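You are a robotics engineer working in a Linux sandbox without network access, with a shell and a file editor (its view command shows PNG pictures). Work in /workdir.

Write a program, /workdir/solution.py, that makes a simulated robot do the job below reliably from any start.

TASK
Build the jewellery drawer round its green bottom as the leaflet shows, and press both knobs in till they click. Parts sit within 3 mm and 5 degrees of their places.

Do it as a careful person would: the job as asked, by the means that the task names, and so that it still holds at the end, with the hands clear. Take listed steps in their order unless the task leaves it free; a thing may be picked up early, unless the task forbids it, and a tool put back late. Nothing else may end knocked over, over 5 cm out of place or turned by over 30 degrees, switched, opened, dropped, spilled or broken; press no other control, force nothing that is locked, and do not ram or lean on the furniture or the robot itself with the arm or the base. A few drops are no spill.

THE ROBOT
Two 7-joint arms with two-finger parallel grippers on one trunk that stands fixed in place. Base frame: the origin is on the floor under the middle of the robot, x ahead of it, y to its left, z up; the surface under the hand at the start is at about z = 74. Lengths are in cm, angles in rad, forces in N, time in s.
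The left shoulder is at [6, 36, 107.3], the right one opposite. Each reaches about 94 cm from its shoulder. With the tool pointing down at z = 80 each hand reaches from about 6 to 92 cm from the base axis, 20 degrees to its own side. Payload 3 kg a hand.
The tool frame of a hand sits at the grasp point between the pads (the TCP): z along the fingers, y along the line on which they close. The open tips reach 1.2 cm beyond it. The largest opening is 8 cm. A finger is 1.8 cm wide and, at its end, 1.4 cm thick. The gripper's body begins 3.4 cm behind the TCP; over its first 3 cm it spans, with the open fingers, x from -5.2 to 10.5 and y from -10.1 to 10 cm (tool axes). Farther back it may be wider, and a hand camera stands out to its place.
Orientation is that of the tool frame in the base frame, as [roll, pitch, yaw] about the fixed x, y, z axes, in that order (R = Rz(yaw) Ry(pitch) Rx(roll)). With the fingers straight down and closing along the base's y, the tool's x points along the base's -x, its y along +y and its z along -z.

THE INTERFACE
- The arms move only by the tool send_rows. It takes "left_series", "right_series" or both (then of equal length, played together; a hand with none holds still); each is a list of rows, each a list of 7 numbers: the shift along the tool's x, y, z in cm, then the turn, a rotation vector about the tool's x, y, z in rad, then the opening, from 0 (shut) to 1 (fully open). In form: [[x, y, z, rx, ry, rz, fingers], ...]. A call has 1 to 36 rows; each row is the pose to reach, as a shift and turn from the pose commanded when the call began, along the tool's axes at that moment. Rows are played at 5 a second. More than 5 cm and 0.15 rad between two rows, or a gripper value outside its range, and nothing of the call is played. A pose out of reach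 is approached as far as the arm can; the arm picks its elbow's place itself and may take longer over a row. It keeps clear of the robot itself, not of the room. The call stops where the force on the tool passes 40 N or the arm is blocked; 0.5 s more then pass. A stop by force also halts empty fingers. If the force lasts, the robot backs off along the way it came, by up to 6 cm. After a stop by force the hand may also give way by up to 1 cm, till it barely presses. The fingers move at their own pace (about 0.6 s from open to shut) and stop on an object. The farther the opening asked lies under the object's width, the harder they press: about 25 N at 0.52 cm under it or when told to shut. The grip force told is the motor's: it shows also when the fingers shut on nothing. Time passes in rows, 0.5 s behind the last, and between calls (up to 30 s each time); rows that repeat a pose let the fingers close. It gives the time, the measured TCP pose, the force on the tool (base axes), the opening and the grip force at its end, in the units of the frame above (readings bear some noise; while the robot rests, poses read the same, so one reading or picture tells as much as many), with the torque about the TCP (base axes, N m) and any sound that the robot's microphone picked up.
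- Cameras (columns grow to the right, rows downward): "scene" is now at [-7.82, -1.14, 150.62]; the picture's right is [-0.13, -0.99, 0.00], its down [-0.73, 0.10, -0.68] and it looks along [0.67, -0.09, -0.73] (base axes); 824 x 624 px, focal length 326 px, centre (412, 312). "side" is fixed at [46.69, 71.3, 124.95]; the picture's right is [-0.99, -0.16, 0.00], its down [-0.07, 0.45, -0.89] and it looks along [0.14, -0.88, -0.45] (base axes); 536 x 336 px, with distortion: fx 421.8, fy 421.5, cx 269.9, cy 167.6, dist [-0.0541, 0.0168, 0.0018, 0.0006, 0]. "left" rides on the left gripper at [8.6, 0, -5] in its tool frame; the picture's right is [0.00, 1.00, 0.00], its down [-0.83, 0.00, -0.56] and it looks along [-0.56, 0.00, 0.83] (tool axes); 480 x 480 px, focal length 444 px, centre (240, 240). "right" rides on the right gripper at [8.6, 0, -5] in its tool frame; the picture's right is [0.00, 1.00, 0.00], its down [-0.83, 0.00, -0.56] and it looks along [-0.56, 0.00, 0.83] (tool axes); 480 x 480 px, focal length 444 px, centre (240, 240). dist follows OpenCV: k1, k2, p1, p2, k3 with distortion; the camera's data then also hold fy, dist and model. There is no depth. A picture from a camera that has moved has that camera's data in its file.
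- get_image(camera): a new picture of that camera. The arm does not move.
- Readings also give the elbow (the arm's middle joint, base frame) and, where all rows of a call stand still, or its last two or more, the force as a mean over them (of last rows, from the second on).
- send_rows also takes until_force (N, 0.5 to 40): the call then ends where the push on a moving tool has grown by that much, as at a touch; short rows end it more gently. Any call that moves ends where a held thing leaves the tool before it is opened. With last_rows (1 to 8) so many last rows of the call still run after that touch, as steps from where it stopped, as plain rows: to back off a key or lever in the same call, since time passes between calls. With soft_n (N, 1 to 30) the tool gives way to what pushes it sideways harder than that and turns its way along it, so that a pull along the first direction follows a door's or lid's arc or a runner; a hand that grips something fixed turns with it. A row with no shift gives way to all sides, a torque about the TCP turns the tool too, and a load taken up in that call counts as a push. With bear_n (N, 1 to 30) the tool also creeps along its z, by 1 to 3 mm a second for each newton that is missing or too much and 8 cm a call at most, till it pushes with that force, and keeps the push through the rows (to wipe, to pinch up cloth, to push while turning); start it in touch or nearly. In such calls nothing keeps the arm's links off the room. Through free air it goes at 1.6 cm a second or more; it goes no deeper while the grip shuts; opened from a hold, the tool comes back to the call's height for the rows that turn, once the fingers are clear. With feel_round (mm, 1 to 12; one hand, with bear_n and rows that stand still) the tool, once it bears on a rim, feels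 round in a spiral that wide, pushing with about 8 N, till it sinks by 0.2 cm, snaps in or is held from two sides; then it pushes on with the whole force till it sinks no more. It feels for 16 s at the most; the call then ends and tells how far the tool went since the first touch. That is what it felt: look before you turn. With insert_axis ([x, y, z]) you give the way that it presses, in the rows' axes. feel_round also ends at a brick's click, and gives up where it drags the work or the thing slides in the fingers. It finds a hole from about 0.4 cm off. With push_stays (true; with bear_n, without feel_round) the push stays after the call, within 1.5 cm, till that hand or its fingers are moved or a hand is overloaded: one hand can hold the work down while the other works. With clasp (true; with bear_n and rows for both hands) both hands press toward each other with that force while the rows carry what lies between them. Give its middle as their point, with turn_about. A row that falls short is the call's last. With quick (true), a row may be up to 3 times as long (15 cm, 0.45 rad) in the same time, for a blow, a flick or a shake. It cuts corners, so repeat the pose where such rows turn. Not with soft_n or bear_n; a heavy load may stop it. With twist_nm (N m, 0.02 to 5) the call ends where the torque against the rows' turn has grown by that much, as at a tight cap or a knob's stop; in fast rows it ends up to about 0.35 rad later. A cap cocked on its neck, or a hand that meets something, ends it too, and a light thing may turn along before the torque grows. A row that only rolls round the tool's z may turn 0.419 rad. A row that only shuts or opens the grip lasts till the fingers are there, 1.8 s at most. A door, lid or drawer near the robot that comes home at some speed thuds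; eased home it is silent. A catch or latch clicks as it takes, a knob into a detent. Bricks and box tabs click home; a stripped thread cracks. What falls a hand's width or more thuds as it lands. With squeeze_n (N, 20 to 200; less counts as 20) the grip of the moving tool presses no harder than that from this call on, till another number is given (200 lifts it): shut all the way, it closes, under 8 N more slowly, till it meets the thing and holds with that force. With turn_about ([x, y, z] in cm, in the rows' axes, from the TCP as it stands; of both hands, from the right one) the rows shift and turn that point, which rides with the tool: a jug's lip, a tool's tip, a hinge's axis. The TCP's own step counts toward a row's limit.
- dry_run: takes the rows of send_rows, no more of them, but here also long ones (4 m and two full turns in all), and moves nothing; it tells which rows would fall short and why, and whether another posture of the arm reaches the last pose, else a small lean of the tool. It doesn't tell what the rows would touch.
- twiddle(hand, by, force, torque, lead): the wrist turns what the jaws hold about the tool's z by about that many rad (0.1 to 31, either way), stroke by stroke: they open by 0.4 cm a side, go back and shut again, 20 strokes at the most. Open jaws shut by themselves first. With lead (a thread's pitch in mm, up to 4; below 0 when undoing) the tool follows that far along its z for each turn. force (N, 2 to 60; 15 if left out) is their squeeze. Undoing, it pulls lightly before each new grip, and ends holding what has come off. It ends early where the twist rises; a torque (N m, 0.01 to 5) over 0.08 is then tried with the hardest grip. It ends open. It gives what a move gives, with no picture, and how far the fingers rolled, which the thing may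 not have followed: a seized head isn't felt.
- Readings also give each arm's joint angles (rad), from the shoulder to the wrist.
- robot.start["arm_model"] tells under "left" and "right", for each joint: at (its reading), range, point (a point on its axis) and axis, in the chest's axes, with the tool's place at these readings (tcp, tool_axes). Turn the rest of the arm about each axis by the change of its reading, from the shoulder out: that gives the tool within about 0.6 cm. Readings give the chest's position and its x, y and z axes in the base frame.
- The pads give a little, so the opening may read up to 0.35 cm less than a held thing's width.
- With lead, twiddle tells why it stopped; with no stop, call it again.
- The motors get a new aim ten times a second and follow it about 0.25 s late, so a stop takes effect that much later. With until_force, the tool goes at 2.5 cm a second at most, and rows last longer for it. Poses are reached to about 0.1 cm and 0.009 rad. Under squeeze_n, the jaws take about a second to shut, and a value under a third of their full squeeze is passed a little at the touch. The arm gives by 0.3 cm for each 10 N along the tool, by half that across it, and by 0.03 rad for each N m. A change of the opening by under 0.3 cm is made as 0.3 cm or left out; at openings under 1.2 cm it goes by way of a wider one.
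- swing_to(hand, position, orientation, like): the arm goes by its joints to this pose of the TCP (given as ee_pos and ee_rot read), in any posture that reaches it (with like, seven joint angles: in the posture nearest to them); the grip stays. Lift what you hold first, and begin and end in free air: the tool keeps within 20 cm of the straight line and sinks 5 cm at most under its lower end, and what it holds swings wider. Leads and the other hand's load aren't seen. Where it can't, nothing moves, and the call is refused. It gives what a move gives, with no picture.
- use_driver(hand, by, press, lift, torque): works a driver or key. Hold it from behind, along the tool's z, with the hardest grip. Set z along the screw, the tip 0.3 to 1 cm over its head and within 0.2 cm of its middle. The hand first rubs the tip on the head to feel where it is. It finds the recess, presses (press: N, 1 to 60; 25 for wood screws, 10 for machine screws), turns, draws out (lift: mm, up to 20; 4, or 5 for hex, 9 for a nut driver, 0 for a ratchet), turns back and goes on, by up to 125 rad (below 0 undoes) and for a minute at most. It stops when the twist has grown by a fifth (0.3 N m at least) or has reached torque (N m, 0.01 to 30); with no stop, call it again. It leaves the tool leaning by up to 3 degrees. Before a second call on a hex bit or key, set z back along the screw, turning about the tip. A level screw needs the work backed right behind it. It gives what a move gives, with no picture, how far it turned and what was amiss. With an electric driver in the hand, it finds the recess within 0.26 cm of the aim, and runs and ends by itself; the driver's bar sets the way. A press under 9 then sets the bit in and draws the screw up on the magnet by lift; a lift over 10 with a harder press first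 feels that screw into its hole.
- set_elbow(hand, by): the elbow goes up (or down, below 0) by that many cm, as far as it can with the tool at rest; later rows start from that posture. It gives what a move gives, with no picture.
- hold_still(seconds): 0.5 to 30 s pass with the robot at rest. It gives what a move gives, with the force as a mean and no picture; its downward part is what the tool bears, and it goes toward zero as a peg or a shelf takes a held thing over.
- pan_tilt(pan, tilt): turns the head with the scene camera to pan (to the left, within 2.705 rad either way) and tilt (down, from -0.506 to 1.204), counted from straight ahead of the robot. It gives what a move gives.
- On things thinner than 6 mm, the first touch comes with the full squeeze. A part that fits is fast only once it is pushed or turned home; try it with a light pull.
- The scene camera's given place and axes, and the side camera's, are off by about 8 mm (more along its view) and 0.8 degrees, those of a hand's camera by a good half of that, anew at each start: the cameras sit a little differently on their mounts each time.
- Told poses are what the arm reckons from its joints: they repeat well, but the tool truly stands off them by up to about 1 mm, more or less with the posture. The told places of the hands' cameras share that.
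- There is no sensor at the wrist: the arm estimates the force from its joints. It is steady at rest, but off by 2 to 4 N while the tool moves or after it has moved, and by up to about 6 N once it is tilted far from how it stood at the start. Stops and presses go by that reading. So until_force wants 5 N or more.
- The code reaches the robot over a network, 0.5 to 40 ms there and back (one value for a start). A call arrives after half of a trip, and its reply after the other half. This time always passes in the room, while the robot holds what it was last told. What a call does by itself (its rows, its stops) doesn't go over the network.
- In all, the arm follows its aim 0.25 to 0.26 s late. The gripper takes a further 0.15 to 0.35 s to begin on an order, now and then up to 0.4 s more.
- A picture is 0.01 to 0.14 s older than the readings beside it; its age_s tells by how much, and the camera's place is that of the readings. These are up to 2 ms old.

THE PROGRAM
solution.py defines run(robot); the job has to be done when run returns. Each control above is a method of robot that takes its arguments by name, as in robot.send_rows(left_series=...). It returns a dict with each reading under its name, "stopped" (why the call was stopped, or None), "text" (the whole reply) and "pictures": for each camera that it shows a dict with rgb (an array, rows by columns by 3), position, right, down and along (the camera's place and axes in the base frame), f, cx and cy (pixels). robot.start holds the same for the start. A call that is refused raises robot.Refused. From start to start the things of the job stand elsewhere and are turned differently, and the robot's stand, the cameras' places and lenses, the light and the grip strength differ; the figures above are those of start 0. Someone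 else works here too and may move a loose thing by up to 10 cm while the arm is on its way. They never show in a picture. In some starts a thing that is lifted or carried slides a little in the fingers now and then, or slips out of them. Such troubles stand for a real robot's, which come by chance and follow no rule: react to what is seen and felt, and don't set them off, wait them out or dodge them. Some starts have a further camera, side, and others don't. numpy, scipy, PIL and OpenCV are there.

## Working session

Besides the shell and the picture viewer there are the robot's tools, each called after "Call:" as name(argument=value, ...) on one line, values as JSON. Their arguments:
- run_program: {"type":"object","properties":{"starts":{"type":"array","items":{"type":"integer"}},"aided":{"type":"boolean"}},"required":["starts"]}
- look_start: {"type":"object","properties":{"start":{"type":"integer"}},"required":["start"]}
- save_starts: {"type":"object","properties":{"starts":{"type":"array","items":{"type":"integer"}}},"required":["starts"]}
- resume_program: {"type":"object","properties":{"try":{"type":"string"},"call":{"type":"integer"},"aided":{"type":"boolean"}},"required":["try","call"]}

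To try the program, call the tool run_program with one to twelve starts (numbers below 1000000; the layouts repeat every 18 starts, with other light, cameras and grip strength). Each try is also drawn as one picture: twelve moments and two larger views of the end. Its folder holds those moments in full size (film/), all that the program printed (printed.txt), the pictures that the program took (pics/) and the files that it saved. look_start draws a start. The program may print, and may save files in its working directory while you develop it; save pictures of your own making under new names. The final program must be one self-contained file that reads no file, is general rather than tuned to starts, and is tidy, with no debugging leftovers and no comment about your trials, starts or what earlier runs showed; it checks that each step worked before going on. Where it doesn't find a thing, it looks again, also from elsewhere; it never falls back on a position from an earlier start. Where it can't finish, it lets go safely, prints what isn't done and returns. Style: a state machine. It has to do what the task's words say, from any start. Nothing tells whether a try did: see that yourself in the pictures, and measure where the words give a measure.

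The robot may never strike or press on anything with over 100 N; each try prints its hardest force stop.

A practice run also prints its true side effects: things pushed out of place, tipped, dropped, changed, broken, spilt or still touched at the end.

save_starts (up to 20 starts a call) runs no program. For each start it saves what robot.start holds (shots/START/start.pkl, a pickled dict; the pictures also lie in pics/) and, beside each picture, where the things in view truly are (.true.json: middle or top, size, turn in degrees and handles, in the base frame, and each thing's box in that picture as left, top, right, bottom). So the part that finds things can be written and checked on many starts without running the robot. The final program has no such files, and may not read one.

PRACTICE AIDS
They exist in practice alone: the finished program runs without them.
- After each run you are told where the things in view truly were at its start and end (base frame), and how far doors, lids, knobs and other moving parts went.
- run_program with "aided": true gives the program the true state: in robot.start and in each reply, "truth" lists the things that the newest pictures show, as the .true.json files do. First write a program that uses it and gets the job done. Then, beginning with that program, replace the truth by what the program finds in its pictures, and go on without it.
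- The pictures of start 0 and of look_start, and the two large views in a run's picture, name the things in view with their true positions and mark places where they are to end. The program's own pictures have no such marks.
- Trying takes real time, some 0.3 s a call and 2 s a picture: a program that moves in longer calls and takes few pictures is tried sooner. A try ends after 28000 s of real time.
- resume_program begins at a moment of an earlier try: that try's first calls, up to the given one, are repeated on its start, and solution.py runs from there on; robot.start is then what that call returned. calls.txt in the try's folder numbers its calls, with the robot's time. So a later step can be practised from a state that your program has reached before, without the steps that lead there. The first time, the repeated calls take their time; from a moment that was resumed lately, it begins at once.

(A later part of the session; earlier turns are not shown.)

```bash
cd /workdir && cat dev/p4_plan.py
```

```text
# ------------------------------------------------------------------------------------ the leaflet

@dataclass
class Step:
    """One part's place in the drawer: u runs along the face, v from front to back.

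    mates name the parts that guide it, each with a point (u, v) and the ways in which it guides.
    entry is the height over its seat at which the part first meets another, release the height at
    which the fingers have to let go. dodge has rows of (height, u, v): shifts that keep it off the
    rims on the way in. dip has rows of (height, ahead, down) for a board that goes in with its far
    end first. outward is the way that takes it off the bottom's rim; hold picks one of its grips.
    """
    name: str
    kind: str
    place: tuple
    mates: list
    entry: float
    release: float = 0.0
    dodge: list = ((0, 0, 0),)
    dip: list = ((0, 0, 0),)
    outward: tuple = (0, 0)
    hold: int = 0


def leaflet_steps():
    sides = (("left", -1), ("right", 1))

    def walls(u, v, left, right, front, back):
        return ([(name, u, v + d, "u") for name in (left, right) for d in (-2, 2)]
                + [(name, u + d, v, "v") for name in (front, back) for d in (-2, 2)])

    mates = [("bottom", u, -6, "uv") for u in (-9, 9)]
    steps = [Step("face", "face", (0, -6.7, 0), mates, 1.0, dodge=[(0.05, 0, 0), (0.6, 0, -0.25)], outward=(0, -1))]
    for (name, s), guide in zip(sides, ("face", "left side")):
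        mates = [("face", 9.8 * s, -6.3, "uv"), (guide, 9.8 * s, 6.4, "u"), ("bottom", 9.8 * s, 6.4, "u")]
        steps.append(Step(f"{name} side", f"{name} side", (9.8 * s, 0.7, 0), mates, 5.0,
                          dodge=[(3.4, 0, 0), (4.6, 0, 0.12)], outward=(s, 0)))
    mates = [(f"{name} side", 9.6 * s, 6.4, "uv") for name, s in sides]
    steps.append(Step("end", "end", (0, 6.4, 0), mates, 5.0, outward=(0, 1)))
    dip = [(3.2, 0, 0), (3.8, 0.1, 0.4), (4.35, 0.1, 0.4), (4.5, -0.18, 0.4)]
    mates = [(f"{name} side", 9.5 * s, 0, "uv") for name, s in sides]
    steps.append(Step("long divider", "long divider", (0, 0, 0.5), mates, 4.9, dip=dip))
    for name, s in sides:
        mates = [("face", 3.2 * s, -6, "uv"), ("end", 3.2 * s, 6, "uv"), ("long divider", 3.2 * s, 0, "u")]
        steps.append(Step(f"{name} divider", "short divider", (3.2 * s, 0, 0.5), mates, 4.9, dip=dip))
    for name, v, wall, release, off_wall, hold in (
            ("back roll", -1.25, "long divider", 1.35, (0.04, -0.2, -0.2), 0),
            ("middle roll", -3.1, "long divider", 1.55, (0.04, -0.1, -0.1), 0),
            ("front roll", -4.95, "face", 2.45, (0, 0, 0.2), 1)):
        dodge = list(zip((1.5, 2.1, 2.9, 4.1), (0, -0.1, -0.1, 0.2), np.take(off_wall, [0, 1, 1, 2])))
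        mates = walls(-6.4, v, "left side", "left divider", wall, wall)
        steps.append(Step(name, "roll", (-6.4, v, 0.5), mates, 4.5, release, dodge, hold=hold))
    mates = walls(6.4, -3.1, "right divider", "right side", "face", "long divider")
    dodge = [(1.2, 0, 0), (1.9, 0.08, -0.08), (2.9, 0.08, -0.08), (4.1, -0.2, 0.2)]
    steps.append(Step("pillow", "pillow", (6.4, -3.1, 0.5), mates, 4.5, 0.9, dodge))
    for name, s, wall in (("front", -1, "face"), ("back", 1, "end")):
        mates = walls(0, 3.1 * s, "left divider", "right divider", wall, "long divider")
        dodge = [(1.0, 0, 0), (2.2, 0, -0.2 * s)]
        steps.append(Step(f"{name} cover", "cover", (0, 3.1 * s, 2.4), mates, 2.6, 0.38, dodge))
    for name, s in (("front", -1), ("back", 1)):
        mates = [(f"{name} cover", u, 3.1 * s, "uv") for u in (-2, 2)]
        steps.append(Step(f"{name} knob", "knob", (0, 3.1 * s, 2.8), mates, 0.6))
    for name, s in sides:
        mates = [("face", 5.8 * s + d, -7.3, "uv") for d in (-2, 2)]
        steps.append(Step(f"{name} pull", "pull", (5.8 * s, -8.0, 0.8), mates, 4.2, 1.2, [(2.6, 0, 0), (3.8, 0, -0.1)]))
    return steps


STEPS = leaflet_steps()
PLACES = {"bottom": np.eye(4), **{step.name: shift(*step.place) for step in STEPS}}

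KIT = [  # what looks alike, how many there are, how it rests
    (["leaflet"], 1, STANDING), (["bottom"], 1, STANDING), (["face"], 1, STANDING), (["end"], 1, RACKED),
    (["left side", "right side"], 2, RACKED), (["long divider"], 1, RACKED), (["short divider"], 2, RACKED),
    (["pillow"], 1, STANDING), (["roll"], 3, STANDING), (["cover"], 2, STANDING), (["stand"], 1, STANDING),
    (["pull"], 2, STANDING), (["knob"], 2, LYING)]
RACKS = [(["end"], 1.5), (["long divider"], 1.1), (["left side", "right side", "short divider"], 1.2)]
DRAWER = Shape([box(10.3, (-6, 8), (0, 5)), box(11.3, (-7.5, -5.9), (0, 5)), box(6.6, (-9, -7), (0, 5))])
BUILDING_SITE = Shape([box(12.7, (-10.4, 9.4), (0, 5))])
DRAWER_POINTS = wire(DRAWER.solids, 0.7)


def rack_under(things, height):
    """The rack in which some things stand side by side."""
    frame = level(things[0].pose)
    frame[2, 3] = TABLE
    corners = carry(inverse(frame), np.vstack([thing.corners for thing in things]))
    (x0, y0, _), (x1, y1, _) = corners.min(0) - 0.9, corners.max(0) + 0.9
    return Thing("rack", frame, Shape([box((x0, x1), (y0, y1), (0, height))]))


def drawer_frame(name, thing, near):
    """The drawer's frame as one built-in part has it, of the like ones the nearest to a given frame."""
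    count = LIKE_TURNED.get(thing.kind, 1)
    turn = yaw_of(near) - yaw_of(thing.pose)
    turn = turn if thing.kind == "knob" else np.rint(turn * count / (2 * np.pi)) * 2 * np.pi / count
    return level(thing.pose @ spin(Z, turn)) @ inverse(PLACES[name])


def guided_pose(step, built):
    """The pose at which a part best meets its mates as they now stand."""
    frame = built["bottom"].pose
    rows, offsets = list(0.01 * np.eye(3)), [0.0] * 3
    for name, u, v, ways in step.mates:
        moved = carry(inverse(frame) @ drawer_frame(name, built[name], frame), [u, v, 0]) - [u, v, 0]
        for axis, row in enumerate(([1, 0, -v], [0, 1, u])):
            if "uv"[axis] in ways:
                rows.append(row)
                offsets.append(moved[axis])
    du, dv, turn = np.linalg.lstsq(np.array(rows), np.array(offsets), rcond=None)[0]
    return level(frame) @ shift(du, dv) @ spin(Z, turn) @ PLACES[step.name]


def misfit(step, part, built):
    """How far a part lies off its place, as a share of what will do; a roll is shoved home by the next."""
    frame = drawer_frame(step.name, part, built["bottom"].pose)
    off = inverse(guided_pose(step, built)) @ frame @ PLACES[step.name]
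    return max(norm(off[:2, 3]) / (0.6 if step.kind == "roll" else 0.27),
               abs(yaw_of(off)) / min(0.08, 0.6 / part.shape.size.max()))


# ------------------------------------------------------------------------------------------ grips

LEANS = (0, -0.15, 0.15, -0.3, 0.3, -0.45, 0.45, 0.6)
ALONG_X, ALONG_Y = -np.pi / 2, 0.0
HOLDS = {  # where the fingertips go, the way they close, the width between them
    "face": [((0, 0, 3.2), ALONG_Y, 1.6)],
    "left side": [((0, -2.0, 3.2), ALONG_X, 1.0)],
    "right side": [((0, -2.0, 3.2), ALONG_X, 1.0)],
    "end": [((0, 0, 3.2), ALONG_Y, 1.0)],
    "long divider": [((0, 0, 1.15), ALONG_Y, 0.6)],
    "short divider": [((0, 1.6, 1.15), ALONG_X, 0.6)],
    "roll": [((0, 0, 1.35), ALONG_Y, 1.8), ((0, 0, 2.2), ALONG_X, 5.7)],
    "pillow": [((0, 0, 2.3), ALONG_X, 2.6)],
    "cover": [((0, 0, 0.5), ALONG_X, 6.6)],
    "knob": [((0, 0, 0.95), ALONG_Y, 1.3)],
    "pull": [((0, 0, 3.15), ALONG_Y, 2.0)],
}
PAD = np.mgrid[-0.7:0.71:0.14, 0:1, -0.5:1.11:0.1].reshape(3, -1).T


@dataclass(eq=False)
class Grip:
    """The tool's pose in a thing's frame, and the landing at which the thing can be let go on the table.

    Fingers that come with a skew turn the thing as they shut; leeway is how much of that it will follow.
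    """
    tool: np.ndarray
    width: float
    cost: float = 0.0
    leeway: float = 0.0
    skew: np.ndarray = None
    landing: np.ndarray = None
    opening: float = 8.0

    @property
    def square(self):
        return self.skew is None

    def on(self, thing):
        """The tool's pose as the fingers begin to shut."""
        return thing.pose @ (self.tool if self.square else self.tool @ self.skew)


def upright_grips(kind, hold):
    """The grips with which a part goes into the drawer: from above, straight or leaning."""
    tips, across, width = HOLDS[kind][hold]
    count = LIKE_TURNED.get(kind, 1)
    turns = [(2 * np.pi * k / count, 0) for k in range(count)] + [(0, np.pi)] * (count == 1)
    for (turn, flip), lean in itertools.product(turns, LEANS):
        tool = (spin(Z, turn) @ pose_of(tips + 0.6 * abs(np.sin(lean)) * Z) @ spin(Z, across + flip)
                @ spin(Y, lean) @ DOWN @ shift(z=-1.2))
        tail_hidden = kind.endswith("side") and tool[1, 0] > 0
        yield Grip(tool, width, 4 * abs(lean) + 1.5 * tail_hidden)


def knob_grips(leans):
    """Grips across the head of a lying knob; a lean above zero lifts the camera's side."""
    for lean in leans:
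        tool = spin(Z, 0.0 if lean >= 0 else np.pi) @ spin(Y, lean) @ DOWN
        tips = carry(tool, [(x, 0, z) for x in (-1, 1) for x, z in ((0.65 * x, 1.15), (0.9 * x, 0.85))])
        tool = shift(-0.825 - tips[:, 0].min(), 0, TABLE + 0.13 - tips[:, 2].min()) @ tool
        yield Grip(inverse(LYING) @ tool, 1.3)


def pinch(shape, tool):
    """The grip that the pads get on a shape near a tool pose, or None if they would not hold it."""
    enter, leave = np.array([solid.span(carry(tool, PAD), tool[:3, 1]) for solid in shape.solids]).transpose(1, 0, 2)
    near, far = np.where(leave > enter, enter, np.inf).min(0), np.where(leave > enter, leave, -np.inf).max(0)
    touching = np.sum((near < near.min() + 0.1) & (far > far.max() - 0.1))
    if touching < 8 or not 0.4 < far.max() - near.min() < 7:
        return None
    return Grip(tool @ shift(y=(far.max() + near.min()) / 2), far.max() - near.min(), 20 / touching)


def square_grips(thing):
    """Grips from above across a thing's axes, however it lies: deep or shallow, straight or leaning."""
    shape, up = thing.shape, thing.pose[2, :3]
    axes = [unit(np.cross(up, Z)), Z] if thing.kind == "knob" and abs(up[2]) < 0.9 else [X, Y, Z]
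    for across in (sign * axis for axis in axes for sign in (1, -1) if abs(axis @ up) < 0.7):
        down = unit((up @ across) * across - up)
        frame = pose_of(shape.centroid)
        frame[:3, :3] = np.c_[np.cross(across, down), across, down]
        corners = carry(inverse(frame), shape.corners)
        half, top, foot = abs(corners[:, 0]).max(), corners[:, 2].min(), corners[:, 2].max()
        offsets = np.r_[0, half - 1, 1 - half] if half > 1.7 else [0]
        offsets = np.r_[offsets, [x for x in (-7, -4.6, -2.5, 2.5, 4.6, 7) if abs(x) < half - 1.5]]
        deep = min(foot - 0.15, top + 2.0)
        depths = [deep, top + 0.8] if deep > top + 1.3 else [deep]
        for x, depth, lean in itertools.product(offsets, depths, (0, -0.25, 0.25, -0.5, 0.5, -0.7, 0.7, -0.82, 0.82)):
            grip = pinch(shape, frame @ shift(x, 0, depth - 0.6 * abs(np.sin(lean))) @ spin(Y, lean) @ shift(z=-1.2))
            if grip:
                yield replace(grip, cost=grip.cost + 3 * abs(lean) + 0.3 * abs(x) + (depth < deep),
                              leeway=np.arctan2(half - abs(x) - 0.4, grip.width / 2) * (shape.size.max() < 10))


def with_skews(thing, grips):
    """The grips, and such as meet the thing turned or tipped a little against them."""
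    for grip in grips:
        tool = thing.pose @ grip.tool
        turns = [turn for turn in (-0.5, -0.25, 0.25, 0.5) if abs(turn) < grip.leeway]
        slope = np.arcsin(tool[2, 1])
        tips = {-0.2, -0.1, 0, 0.1, 0.2} if abs(slope) < 0.1 else {0, slope / 2, slope}
        for turn, tip in itertools.product([0] + turns, tips):
            step = np.r_[abs(tip) * grip.width / 2 * Z, turn * Z + tip * unit(tool[:3, 0] * [1, 1, 0])]
            skew = inverse(tool) @ nudged(tool, step, carry(tool, [0, 0, 1.2])) if turn or tip else None
            yield replace(grip, cost=grip.cost + 16 * abs(turn) + 25 * abs(tip), skew=skew)


def free_opening(thing, grip, scene):
    """The best opening with which the hand gets to a grip and up again, or None."""
    tool = grip.on(thing)
    if hand_room(tool, grip.width + 0.3, scene) < -0.1:
        return None
    way = [tool, tool @ shift(z=-2), tool @ shift(z=-4.5), tool @ shift(z=-9), shift(z=2.5) @ tool]
    for margin in (0.7, 0.45, 0.27) if grip.square else (1.2, 0.7):
        opening = min(grip.width + 2 * margin, 8)
        if (all(hand_room(pose, opening, scene) >= 0 for pose in way)
                and hand_room(tool, opening - 0.3, [thing]) >= 0):
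            return opening
    return None


# --------------------------------------------------------------------------------------- planning

@dataclass
class Seat:
    """Where a carried thing goes. If it has anchors, they are looked at again on the way there.

    rests is how the thing turns once it is let go; an offer is a place in the air, for the other hand.
    """
    locate: callable
    anchors: list = ()
    entry: float = 2.0
    release: float = 0.0
    step: Step = None
    rests: np.ndarray = field(default_factory=lambda: np.eye(4))
    cost: float = 0.0
    offer: bool = False


@dataclass
class Move:
    thing: Thing
    arm: Arm
    grip: Grip
    seat: Seat
    attempt: int = 0
    views: list = None


def plan_moves(thing, grips, seats, arms, scene):
    """The ways to take a thing to one of the seats, the best first; the first arm is preferred."""
    places = [(seat, shift(z=seat.release) @ seat.locate()) for seat in seats]
    options = []
    for arm, grip in itertools.product(arms, list(grips)):
        pick = grip.on(thing)
        first = min(arm.slack(pick), arm.slack(pick @ shift(z=-9)))
        cost = grip.cost + 0.15 * max(3 - first, 0) + 0.2 * (arm is not arms[0]) + failure_cost(thing, arm, grip)
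        for seat, place in places if first > 0 else ():
            second = arm.slack(place @ grip.tool)
            if second > 0:
                rolls = arm.bearings(pick)[2], arm.bearings(place @ grip.tool)[2]
                strain = 0.1 * np.ptp(rolls) + 0.04 * np.dot(rolls, rolls) + 0.2 * max(4 - second, 0)
                options.append((cost + seat.cost + strain, arm, grip, seat, place))
    openings = {}
    for _, arm, grip, seat, place in sorted(options, key=lambda option: option[0]):
        if grip not in openings:
            openings[grip] = grip.opening if arm.load else free_opening(thing, grip, scene)
        if openings[grip] and all(hand_room(shift(z=up) @ place @ grip.tool, grip.width, scene) >= -0.12
                                  for up in (0, 2)):
            yield Move(thing, arm, replace(grip, opening=openings[grip]), seat)


def usable(thing, grips, arms, scene):
    """The best few of the grips that are in reach and have room."""
    grips = sorted(grips, key=lambda grip: grip.cost + min(failure_cost(thing, arm, grip) for arm in arms))
    near = (grip for grip in grips
            if any(min(arm.slack(grip.on(thing)), arm.slack(grip.on(thing) @ shift(z=-9))) > 0 for arm in arms))
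    return itertools.islice((grip for grip in near if arms[0].load or free_opening(thing, grip, scene)), 6)


def failure_cost(thing, arm, grip):
    """What speaks against a grip because ones like it have failed."""
    return sum(1 + (arm is other) for other, failed in thing.failures
               if np.dot(apart(grip.tool, failed.tool), (1, 2)) < 0.8)


def landing(shape, grip, stance):
    """The least askew pose on the table at which the hand has room and from which a shape falls into a stance."""
    axis = np.cross((stance @ grip.tool)[:3, 2], -Z)
    limit = 0.7 * tipping(shape, stance, unit(np.cross(axis, Z))) if norm(axis) > 0.1 else 0.0
    for askew in np.arange(0, min(limit, 0.55) + 1e-6, 0.06):
        pose = on_table(shape, spin(unit(axis), askew) @ stance)
        if hand_room(pose @ grip.tool, grip.width + 0.5, []) >= -0.03:
            return pose
    return None


def free_places(thing, stance, mat, scene, arms):
    """Shifts and turns that lay a thing on the mat with room round it and in easy reach, each with a cost."""
    corner, cell = np.array([16.0, -68.0]), 0.5
    cells = np.insert(np.indices((176, 272)).transpose(1, 2, 0) * cell + corner, 2, TABLE + 0.3, axis=2)
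    spare = np.min([other.distance(cells) for other in scene] + [1 - mat.distance(cells)], axis=0)
    spots = np.mgrid[32:86:2.0, -52:53:2.0].reshape(2, -1).T
    nearest = np.min([norm(spots - arm.shoulder[:2]) for arm in arms], axis=0)
    effort = 0.15 * norm(spots - thing.middle[:2]) + 0.5 * np.maximum(abs(nearest - 54) - 10, 0)
    places = []
    for turn in np.arange(8) * np.pi / 4:
        outline = np.unique(np.rint(carry(spin(Z, turn) @ stance, thing.shape.skin)[:, :2] / cell), axis=0)
        least = spare[tuple(((spots[:, None] - corner) / cell + outline).astype(int).T)].min(0)
        costs = effort - 2 * np.minimum(least, 4) - 0.5 * np.minimum(least, 6)
        places += [(costs[k], shift(*spots[k]) @ spin(Z, turn)) for k in np.argsort(costs + 99 * (least < 1.2))[:40]
                   if least[k] >= 1.2]
    return places


def swept(start, goal):
    """Points along the rim of the bottom on its way from one pose to another."""
    turn, way = wrap(yaw_of(goal) - yaw_of(start)), goal[:3, 3] - start[:3, 3]
    skin = SHAPES["bottom"].skin
    return np.vstack([carry(nudged(start, t * np.r_[way, turn * Z], start[:3, 3]), skin[::2])
                      for t in np.linspace(0, 1, 3 + int(norm(way) / 3 + abs(turn) * 5))])


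def off_site(pose, site):
    """How far the points of the bottom lie from their places at a site, as a mean."""
    return np.hypot(norm(site[:2, 3] - pose[:2, 3]), GYRATION * wrap(yaw_of(site) - yaw_of(pose)))


def in_the_way(things, start, site):
    """The things that lie on the bottom, on its way to a site or too near to the drawer there."""
    way, drawer, felt = swept(start, site), Thing("drawer", site, DRAWER), Thing("bottom", shift(z=0.25) @ start)
    found = []
    for thing in things:
        margin = 2.4 if thing.corners[:, 2].max() > TABLE + 3 else 0.8
        snug = min(room(carry(start, SHAPES["bottom"].skin), [thing]) - 0.05, 0.5)
        if ((off_site(start, site) > 0.7 and room(way, [thing]) < snug) or room(thing.skin, [felt]) < -0.15
                or (thing.kind != "face" and room(thing.skin, [drawer]) < margin)):
            found.append(thing)
    return found


def plan_site(bottom, loose, fixed, arms):
    """Where to build: near the bottom, in reach of both hands, with room for them all round."""
    leaflet = next(thing for thing in fixed if thing.kind == "leaflet")
    start = bottom.pose
    askew = wrap(-np.pi / 2 - yaw_of(start))
    turns = {0.0, askew, *np.linspace(0, askew, 1 + int(abs(askew) / 0.2))}
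    hands = [shift(0, 6.4, 4.4) @ DOWN] + [shift(u, -1, 4.4) @ spin(Z, np.pi / 2) @ DOWN for u in (-9.8, 9.8)]
    options = []
    for dx, dy, turn in itertools.product(np.arange(-18, 11), np.arange(-18, 22), turns):
        site = nudged(start, np.r_[dx, dy, 0, turn * Z], start[:3, 3])
        cost = (np.hypot(dx, dy) + 8 * abs(turn)) * 0.3 + 1.5 * bool(dx or dy or turn)
        cost += 12 * max(abs(askew - turn) - 0.3, 0)
        for arm in arms:
            far = norm(carry(site, [(u, v, 0) for u in (-8, 8) for v in (-3, 2)])[:, :2] - arm.shoulder[:2]).max()
            cost += 0.4 * max(far - 76, 0) + 0.8 * max(far - 80, 0)
        options.append((cost, site))
    best, least, snug = None, np.inf, min(room(bottom.skin, fixed), 0.3) - 0.05
    for cost, site in sorted(options, key=lambda option: option[0]):
        if cost > least:
            break
        if (room(carry(site, DRAWER_POINTS), fixed) > 1.2 and room(swept(start, site), fixed) > snug
                and min(hand_room(site @ hand, 2, [leaflet]) for hand in hands) > 1.2):
            cost += sum(6 if thing.kind == "face" else 2.5 for thing in in_the_way(loose, start, site))
            if cost < least:
                best, least = site, cost
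    if best is None:
        raise Trouble("there is no room to build the drawer")
    return best


def plan_strokes(bottom, site, scene):
    """Strokes that draw the bottom toward a site, the best first: a point on it, its way, the new pose."""
    options = []
    for u, v, most in itertools.product((-7, 0, 7), (-3.5, 0, 3.5), (1, 2, 4, 10)):
        spot, pose = np.array([u, v, 0.5]), bottom.pose
        way = (carry(site, spot) - carry(pose, spot)) * [1, 1, 0]
        way = unit(way) * min(norm(way), most)
        for _ in range(4):
            lever = pose[:3, :2] @ spot[:2]
            turn = np.cross(lever, way / 4) / (lever @ lever + GYRATION ** 2)
            pose = nudged(pose, np.r_[way / 4, turn], carry(pose, spot))
        if apart(pose, bottom.pose)[1] < 0.35:
            options.append((off_site(pose, site), carry(bottom.pose, spot), way, pose))
    snug = min(room(bottom.skin, scene), 0.3) - 0.05
    for rest, point, way, pose in sorted(options, key=lambda option: option[0]):
        if rest < off_site(bottom.pose, site) - 0.05 and room(swept(bottom.pose, pose), scene) > snug:
            yield point, way, pose


def plan_touch(points, opening, way, heading, arms, scene):
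    """An arm and a tool pose that put the fingertips on one of the points and take them some way on, or None."""
    options = []
    for arm, point, turn, lean in itertools.product(arms, points, np.arange(12) * np.pi / 6, (0, -0.2, -0.4, 0.3)):
        tool = pose_of(point + 0.65 * abs(lean) * Z) @ spin(Z, heading + turn) @ spin(Y, lean) @ DOWN @ shift(z=-1.2)
        if min(arm.slack(tool), arm.slack(pose_of(way) @ tool)) > 0.5:
            swing = abs(arm.bearings(tool)[0] - arm.bearings(arm.aim)[0])
            options.append((0.2 * swing + 8 * abs(lean) + 3 * norm(point - points[0]) + (arm is not arms[0]), arm, tool))
    for _, arm, tool in sorted(options, key=lambda option: option[0]):
        if all(hand_room(pose_of(np.multiply(way, t) + 0.2 * Z) @ tool, opening, scene) >= 0 for t in (0, 0.5, 1)):
            return arm, tool
    return None


def plan_route(arm, goal, opening, scene):
    """Waypoints to a goal: up, over everything and down."""
    start, hang = arm.aim, 3.0
    if arm.load:
        load = carry(arm.load.pose, arm.load.thing.shape.skin)
        hang = max(1.5, *(pose[2, 3] - carry(pose, load)[:, 2].min() for pose in (start, goal)))
    best, most = None, -np.inf
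    for extra, back in ((0, 0), (0, 6), (5, 0), (5, 12), (14, 8), (24, 0)):
        height = TABLE + 6.8 + hang + extra
        ends = [shift(z=max(height - pose[2, 3], 0)) @ pose for pose in (start, goal)]
        route = [ends[0], *[shift(x=-back) @ end for end in ends if back], ends[1], goal]
        poses = [pose for a, b in zip(route[:-2], route[1:-1]) for pose in arm.between(a, b, 3, 0.2)]
        spare = min(min(hand_room(pose, opening, scene), arm.slack(pose) + 1.8,
                        room(carry(pose, load), scene) if arm.load else 4) for pose in poses)
        if spare > most:
            best, most = route, spare
        if spare > 0.8:
            break
    if most < -0.3:
        raise Trouble(f"the {arm.name} hand finds no free way")
    return best


def vantages(arm, other, target, distance, scene):
    """Poses from which the hand's camera sees a point steeply from above, well apart from each other."""
    heading = arm.bearings(arm.aim)[0]
    options, eyes = [], []
    for turn, slant in itertools.product(np.arange(-5, 6) * np.pi / 6, (0.05, 0.2, 0.35, 0.5, 0.65, 0.8)):
        pose = arm.aiming(target, distance, heading + turn, slant)
        if arm.slack(pose) > 1:
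            options.append((slant + 0.2 * abs(arm.bearings(pose)[0] - heading), pose))
    for _, pose in sorted(options, key=lambda option: option[0]):
        eye = (pose @ arm.mount)[:2, 3]
        if (all(abs(eye - earlier).min() > 0.2 * distance for earlier in eyes)
                and hand_room(pose, 8, scene) > 1.5 and arm.reaches(other, pose)):
            eyes.append(eye)
            yield pose
```

```bash
cd /workdir && sed -n 1,380p dev/p5_job.py
```

```text
# ---------------------------------------------------------------------------------------- the job

class State(enum.Enum):
    """The states of the job; each names the method of Job that carries it out."""
    SURVEY = "survey"
    REVIEW = "review"
    SEARCH = "search"
    PLAN = "plan"
    SLIDE_BOTTOM = "slide_bottom"
    PICK = "pick"
    HOLD_OUT = "hold_out"
    SET_DOWN = "set_down"
    APPROACH = "approach"
    ALIGN = "align"
    LOWER = "lower"
    SNAP_IN = "snap_in"
    LET_GO = "let_go"
    PRESS_HOME = "press_home"
    CHECK = "check"
    PUT_BACK = "put_back"
    RELEASE = "release"
    FINISH = "finish"
    DONE = "done"


class Job:
    """The state machine. Each state returns the next one, or raises Trouble and leaves that to recover."""

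    ROUNDS, TROUBLES = 24, 10  # what one step of the leaflet may take at the most
    NUDGES = ((0, 0), (0, 0), (0.08, 0), (-0.08, 0), (0, 0.08), (0, -0.08))

    def __init__(self, robot):
        self.arms = [Arm(robot, "left"), Arm(robot, "right")]
        self.fixed, self.loose, self.built = [], [], {}
        self.missing, self.stuck, self.pending = [], [], []
        self.mat = self.site = self.move = self.doubtful = None
        self.approved, self.clicked, self.proud = set(), set(), {}
        self.rounds, self.troubles, self.overviews = collections.Counter(), collections.Counter(), 0

    def run(self, state=State.SURVEY):
        while state is not State.DONE:
            try:
                state = getattr(self, state.value)()
            except Exception as trouble:
                state = self.recover(state, trouble)
        undone = [step.name for step in STEPS if not self.done(step)]
        print("Not done: " + ", ".join(undone) if undone else "The drawer is built and both knobs have clicked.")

    @property
    def arm(self):
        """The working arm."""
        return self.arms[0]

    @property
    def holder(self):
        """The arm that holds something, if one does."""
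        return next((arm for arm in self.arms if arm.load), None)

    @property
    def scene(self):
        things = [*self.fixed, *self.loose, *self.built.values()]
        return [thing for thing in things if thing not in self.missing] + [arm.hand() for arm in self.arms[1:] if arm.load]

    @property
    def step(self):
        """The first step of the leaflet whose part is not in the drawer."""
        return next((step for step in STEPS if step.name not in self.built), None)

    @property
    def task(self):
        return self.step.name if self.step else "last check"

    @property
    def bottom(self):
        return self.built["bottom"]

    @property
    def stand(self):
        return next(thing for thing in self.fixed if thing.kind == "stand")

    def done(self, step):
        return step.name in self.approved and (step.kind != "knob" or step.name in self.clicked)

    def others(self, thing):
        return [other for other in self.scene if other is not thing]

    # -- getting about

    def use(self, arm):
        """Makes an arm the working one, with the other out of the way unless it holds something out."""
        if arm is not self.arm:
            if not self.arm.load:
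                self.travel(self.arm.rest)
            self.arms.reverse()
        return arm

    def partner(self, arm):
        return self.arms[arm is self.arm]

    def travel(self, goal, opening=8.0):
        """Takes the working hand up, across and down to a pose; empty fingers are set once they are clear."""
        arm = self.arm
        opening = arm.opening if arm.load else opening
        route = plan_route(arm, goal, arm.gap if arm.load else opening, self.others(arm.load and arm.load.thing))
        if apart(arm.aim, route[0])[0] > 0.1:
            arm.go(route[0], stride=1.5, dwell=0)
        arm.opening = opening
        low = apart(route[-2], goal)[0] > 0.1
        arm.go(*route[1:-1], stride=3.0 if arm.load else 4.0, dwell=0 if low else 2)
        if low:
            arm.go(goal, stride=1.2, dwell=2)

    def untwist(self):
        """Sets an arm right whose elbow has wandered far to one side."""
        for arm in list(self.arms):
            if abs(arm.joints[2]) > 1.0 and not arm.load:
                self.travel(self.use(arm).rest)
                arm.untwist()

    def views_of(self, target, distance, count):
        """Pictures of a point from some sides, by the working arm if it gets there."""
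        self.untwist()
        options = []
        for arm in self.arms:
            if not options or len(options[0][1]) < count:
                options.append((arm, list(itertools.islice(vantages(arm, self.partner(arm), target, distance, self.scene), count))))
        arm, poses = max(options, key=lambda option: len(option[1]))
        if not poses:
            raise Trouble("no camera gets a view of the place")
        self.use(arm)
        views = []
        for pose in poses:
            self.travel(pose)
            views.append(arm.look())
        return views

    def overview(self):
        """Pictures of the whole table by both hands, from above all that stands on it; each time from other places."""
        dx, dy, twist = ((0, 0, 0), (-3, 4, 0.3), (-2, -3, -0.3))[self.overviews % 3]
        self.overviews += 1
        views = []
        for arm in self.arms:
            arm.move(shift(z=max(105 - arm.pose[2, 3], 0)) @ arm.aim)
            arm.opening = 5.0
            arm.go(arm.rest)
        for arm in self.arms:
            for x, y, distance, yaw, slant in (
                    (45, 33, 39.5, 0, 0), (62, 33, 39.5, 0, 0.1), (82, 33, 42, 0, 0.42), (80, 10, 42.5, 0, 0.46),
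                    (62, 10, 40, 0, 0.15), (45, 10, 39.5, 0, 0), (56, 8, 41, -1.3, 0.2), (64, 5, 44, -2.4, 0.5),
                    (72, 15, 44, -0.6, 0.55), (66, 28, 42, 1.0, 0.3)):
                target = (x + dx, (y + dy) * arm.side, TABLE)
                arm.move(arm.aiming(target, distance, (yaw + twist * (not yaw)) * arm.side, slant), dwell=2)
                views.append(arm.look())
            arm.go(arm.rest)
        return views

    # -- states: finding things

    def survey(self):
        """Calibrates the hand cameras and finds the whole kit."""
        views = self.overview()
        for arm in self.arms:
            own = [view for view in views if view.arm is arm]
            arm.mount = mean_pose([inverse(view.tool) @ view.told for view in own])
            calibrate(arm, own)
        self.take_stock(Finder(views))
        return State.PLAN

    def take_stock(self, finder):
        found, racks = [], []
        for kinds, count, stance in KIT:
            left = list(kinds)
            for _ in range(count):
                thing, merit = finder.find(left, stance, found + racks)
                if merit < 0.2 / self.overviews:
                    raise Trouble(f"a {left[0]} is not in sight")
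                found.append(thing)
                if len(left) > 1:
                    left.remove(thing.kind)
            for members, height in RACKS:
                if kinds[0] == members[-1]:
                    racks.append(rack_under([thing for thing in found if thing.kind in members], height))
        for thing in found:
            thing.home = thing.pose
        self.mat = finder.area
        self.fixed = racks + [thing for thing in found if thing.kind in ("leaflet", "stand")]
        self.loose = [thing for thing in found if thing.kind in HOLDS]
        self.built = {"bottom": next(thing for thing in found if thing.kind == "bottom")}
        self.bottom.pose = self.bottom.pose @ spin(Z, np.pi * (self.bottom.pose[0, 1] < 0))

    def review(self):
        """Looks over the whole table for things that are no longer where they were."""
        views = self.overview()
        for thing in self.loose:
            if thing not in self.missing and refit(replace(thing), views, self.others(thing), 0.1).support < 0.35:
                self.missing.append(thing)
        return State.PLAN

    def search(self):
        """Looks for a missing thing round its last place and then all over the table, and goes close to make sure."""
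        thing, scene = self.missing[0], self.scene
        last = settled(thing.shape, thing.pose, scene)
        area = region([*self.mat.corners[:, :2], *(thing.middle[:2] + ring(11))])
        for wide in (False, True):
            views = self.overview() if wide else self.views_of([*thing.middle[:2], TABLE], 36, 3)
            places = []
            for pose in Finder(views, area).sightings(thing.kind, scene) + [last]:
                place = carry(pose, thing.shape.middle)
                if len(places) < 3 and all(norm(place - earlier) > 5 for earlier in places):
                    places.append(place)
                    finder = Finder(self.views_of(place, 20 + 0.55 * thing.shape.size.max(), 3), area)
                    poses, berths = ([pose for pose in group if norm(carry(pose, thing.shape.middle) - place) < 5]
                                     for group in ([last] + finder.sightings(thing.kind, scene), self.berths(thing)))
                    match, support = finder.match(thing.kind, poses[:10], berths, scene)
                    if support > 0.5 - 0.02 * self.troubles[self.task]:
                        return self.found_again(thing, match)
        raise Trouble(f"the {thing.kind} is not in sight")

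    def berths(self, thing):
        """The places that are made for a thing: in its rack, in the stand and in the drawer."""
        poses = [thing.home]
        if thing.kind == "knob":
            poses += [self.stand.pose @ hole for hole in HOLES]
        if self.step and self.step.kind == thing.kind:
            poses.append(guided_pose(self.step, self.built))
        return poses

    def found_again(self, thing, match):
        """Takes note of where a thing is; one that has come to rest in its seat counts as built in."""
        print(f"found the {thing.kind} at {match.middle.round(1)}")
        self.missing.remove(thing)
        if norm(match.middle - thing.middle) > 1:
            thing.failures.clear()
            self.stuck.clear()
        if thing is not self.bottom:
            thing.pose, thing.steady = match.pose, match.steady
            step = self.step
            if (step and step.kind == thing.kind and thing.upright and misfit(step, thing, self.built) < 0.9
                    and abs(thing.pose[2, 3] - TABLE - step.place[2]) < 0.3):
                self.build_in(step, thing)
                return State.CHECK
            return State.PLAN
        ahead = thing.pose[:3, 1] if len(self.built) > 1 else X
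        motion = match.pose @ spin(Z, np.pi * (match.pose[:3, 1] @ ahead < 0)) @ inverse(thing.pose)
        for part in self.built.values():
            part.pose = motion @ part.pose
        self.site = None
        self.approved.clear()
        self.pending = [State.CHECK, State.REVIEW]
        return State.PLAN

    def build_in(self, step, thing):
        self.loose.remove(thing)
        self.built[step.name] = thing
        thing.pose, thing.steady = shift(z=TABLE + step.place[2] - thing.pose[2, 3]) @ level(thing.pose), True

    def track(self, thing, views, reach):
        """Measures a resting thing anew, and makes sure that it is there."""
        start, lenience = thing.pose, 0.85 ** len(thing.failures)
        fit = refit(thing, views, self.scene, reach)
        if fit.support < 0.42 * lenience or (thing.steady and fit.weakest < 0.25 * lenience):
            thing.pose = start
            raise Lost(thing, "is not where it was")

    # -- states: deciding what comes next

    def plan(self):
        """Chooses between searching, clearing the site, sliding the bottom and the leaflet's next step."""
        step = self.step
        self.rounds[self.task] += 1
        if self.rounds[self.task] > self.ROUNDS or self.troubles[self.task] > self.TROUBLES:
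            return State.FINISH
        if self.holder:
            self.use(self.partner(self.holder))
            return self.begin(self.moves_from_hand(step))
        self.untwist()
        if self.missing:
            return State.SEARCH
        if self.pending:
            return self.pending.pop()
        if step is None:
            return State.FINISH
        racks = [thing for thing in self.fixed if thing.kind == "rack"]
        free = [thing for thing in self.loose if room(thing.corners, racks) > -0.2]
        if len(self.built) == 1 and "bottom" not in self.approved:
            return self.clear_site(free)
        self.site = self.bottom.pose
        obstacles = in_the_way(free, self.site, self.site)
        things = sorted((thing for thing in self.loose if thing.kind == step.kind), key=lambda thing: (
            len(thing.failures) // 3, thing not in obstacles, not thing.upright, norm(thing.middle - self.site[:3, 3])))
        return self.begin(itertools.chain(
            *[self.moves_aside(thing, self.arms) for thing in obstacles if thing not in things],
            *[self.moves_onward(thing, step, self.arms) for thing in things],
            *[self.moves_to_hand(thing) for thing in things],
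            *[self.moves_aside(thing, self.arms, step) for thing in things]))

    def clear_site(self, free):
        """Chooses the site and takes away what is in the way; if that cannot be done, it chooses another."""
        if self.site is None:
            movable = [thing for thing in free if thing not in self.stuck]
            self.site = plan_site(self.bottom, movable, self.fixed + self.stuck, self.arms)
        obstacles = in_the_way(free, self.bottom.pose, self.site)
        if not obstacles:
            return State.SLIDE_BOTTOM
        try:
            return self.begin(itertools.chain(*[self.moves_aside(thing, self.arms) for thing in obstacles]))
        except Trouble:
            self.site, self.stuck = None, self.stuck + obstacles
            raise

    def begin(self, moves):
        """Takes the first of the moves that its arm can make."""
        for move in itertools.islice(moves, 60):
            pick, place = move.grip.on(move.thing), move.seat.locate() @ move.grip.tool
            goals = [pick @ shift(z=-9), pick, shift(z=move.seat.entry + 5) @ place, shift(z=move.seat.release) @ place]
            if move.arm.reaches(self.partner(move.arm), *goals):
                self.move = move
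                return State.PICK
        raise Trouble("the hands find no way to move the next part")

    def moves_onward(self, thing, step, arms):
        """Moves that take an upright part into the drawer, or a lying knob into the stand."""
        scene = self.others(thing)
        if thing.upright:
            count = LIKE_TURNED.get(step.kind, 1)
            seats = [Seat(lambda turn=turn: guided_pose(step, self.built) @ spin(Z, turn), list(self.built.values()),
                          step.entry, step.release, step)
                     for turn in np.arange(count) * 2 * np.pi / count]
            yield from plan_moves(thing, upright_grips(step.kind, step.hold), seats, arms, scene)
        elif thing.kind == "knob" and abs(thing.pose[2, 2]) < 0.3:
            thing.pose = thing.pose @ spin(Z, np.arctan2(-thing.pose[2, 1], -thing.pose[2, 0]))
            for leans, askew in (((0.85, 0.75), 0.1), ((-0.5,), 0.12), ((0.65, -0.4), 0.22)):
                yield from itertools.islice(plan_moves(thing, knob_grips(leans), self.stand_seats(askew), arms, scene), 8)

    def stand_seats(self, lean):
        """The free holes of the stand, for a knob that comes leaning toward the upright hand."""
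        stand, askew = self.stand, shift(z=0.45) @ spin(Y, lean) @ shift(z=-0.45)
        return [Seat(lambda pose=hole @ spin(Z, turn) @ askew: stand.pose @ pose, [stand], 0.7, 0.28, rests=inverse(askew))
                for hole in HOLES if room(carry(stand.pose @ hole, [[0, 0, 1.4]]), self.loose) > 1
                for turn in np.arange(12) * np.pi / 6]

    def moves_to_hand(self, thing):
        """Moves that take a lying board by its edges and hold it out upright for the other hand."""
        if thing.shape.size.max() < 10 or abs(thing.pose[2, 2]) > 0.7:
            return
        scene, length = self.others(thing), thing.shape.size.argmax()
        grips = [grip for grip in square_grips(thing) if abs(grip.tool[2, 1]) > 0.99
                 and abs(grip.tool[length, 3] - HOLDS[thing.kind][0][0][length]) > 5.9]
        for grip in usable(thing, with_skews(thing, grips), self.arms, scene):
            for arm in self.arms:
                tools = [shift(x, y * arm.side, 92) @ spin(X, arm.side * np.pi / 2) @ spin(Z, roll)
                         for x, y, roll in itertools.product((58, 50, 66), (0, 12, -12), (0, np.pi))]
                seats = [Seat(lambda pose=tool @ inverse(grip.tool): pose, offer=True,
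                              cost=-0.1 * min(norm(tool[:2, 3] - self.site[:2, 3]), 20))
                         for tool in tools if (tool @ inverse(grip.tool))[2, 2] > 0]
                yield from itertools.islice(plan_moves(thing, [grip], seats, [arm], scene), 3)

    def moves_from_hand(self, step):
        """Moves by which the free hand takes over the board that the other holds out."""
        thing = self.holder.load.thing
        if step and thing.kind == step.kind:
            yield from self.moves_onward(thing, step, [self.arm])
        yield from self.moves_aside(thing, [self.arm], grips=list(upright_grips(thing.kind, 0)))

    def moves_aside(self, thing, arms, step=None, grips=None):
        """Moves that lay a thing on a free spot: more upright if that can be, and so that a step can go on."""
        scene = self.others(thing)
        crowd = scene + [Thing("site", pose, BUILDING_SITE) for pose in (self.site, self.bottom.pose) if pose is not None]
        options = stances(thing.kind)
        present = max(options, key=lambda stance: stance[2, :3] @ thing.pose[2, :3])
        for stance in [stance for stance in options if stance[2, 2] > present[2, 2] + 0.3] + [present]:
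            places = free_places(thing, stance, self.mat, crowd, arms)
            landed = [replace(grip, landing=landing(thing.shape, grip, stance)) for grip in grips or square_grips(thing)]
            landed = [grip for grip in landed if grip.landing is not None]
            for grip in usable(thing, landed if grips else with_skews(thing, landed), arms, scene):
                seats = [Seat(lambda pose=place @ grip.landing: pose, rests=inverse(grip.landing) @ stance, cost=cost)
                         for cost, place in places]
                moves = itertools.islice(plan_moves(thing, [grip], seats, arms, scene), 60)
```

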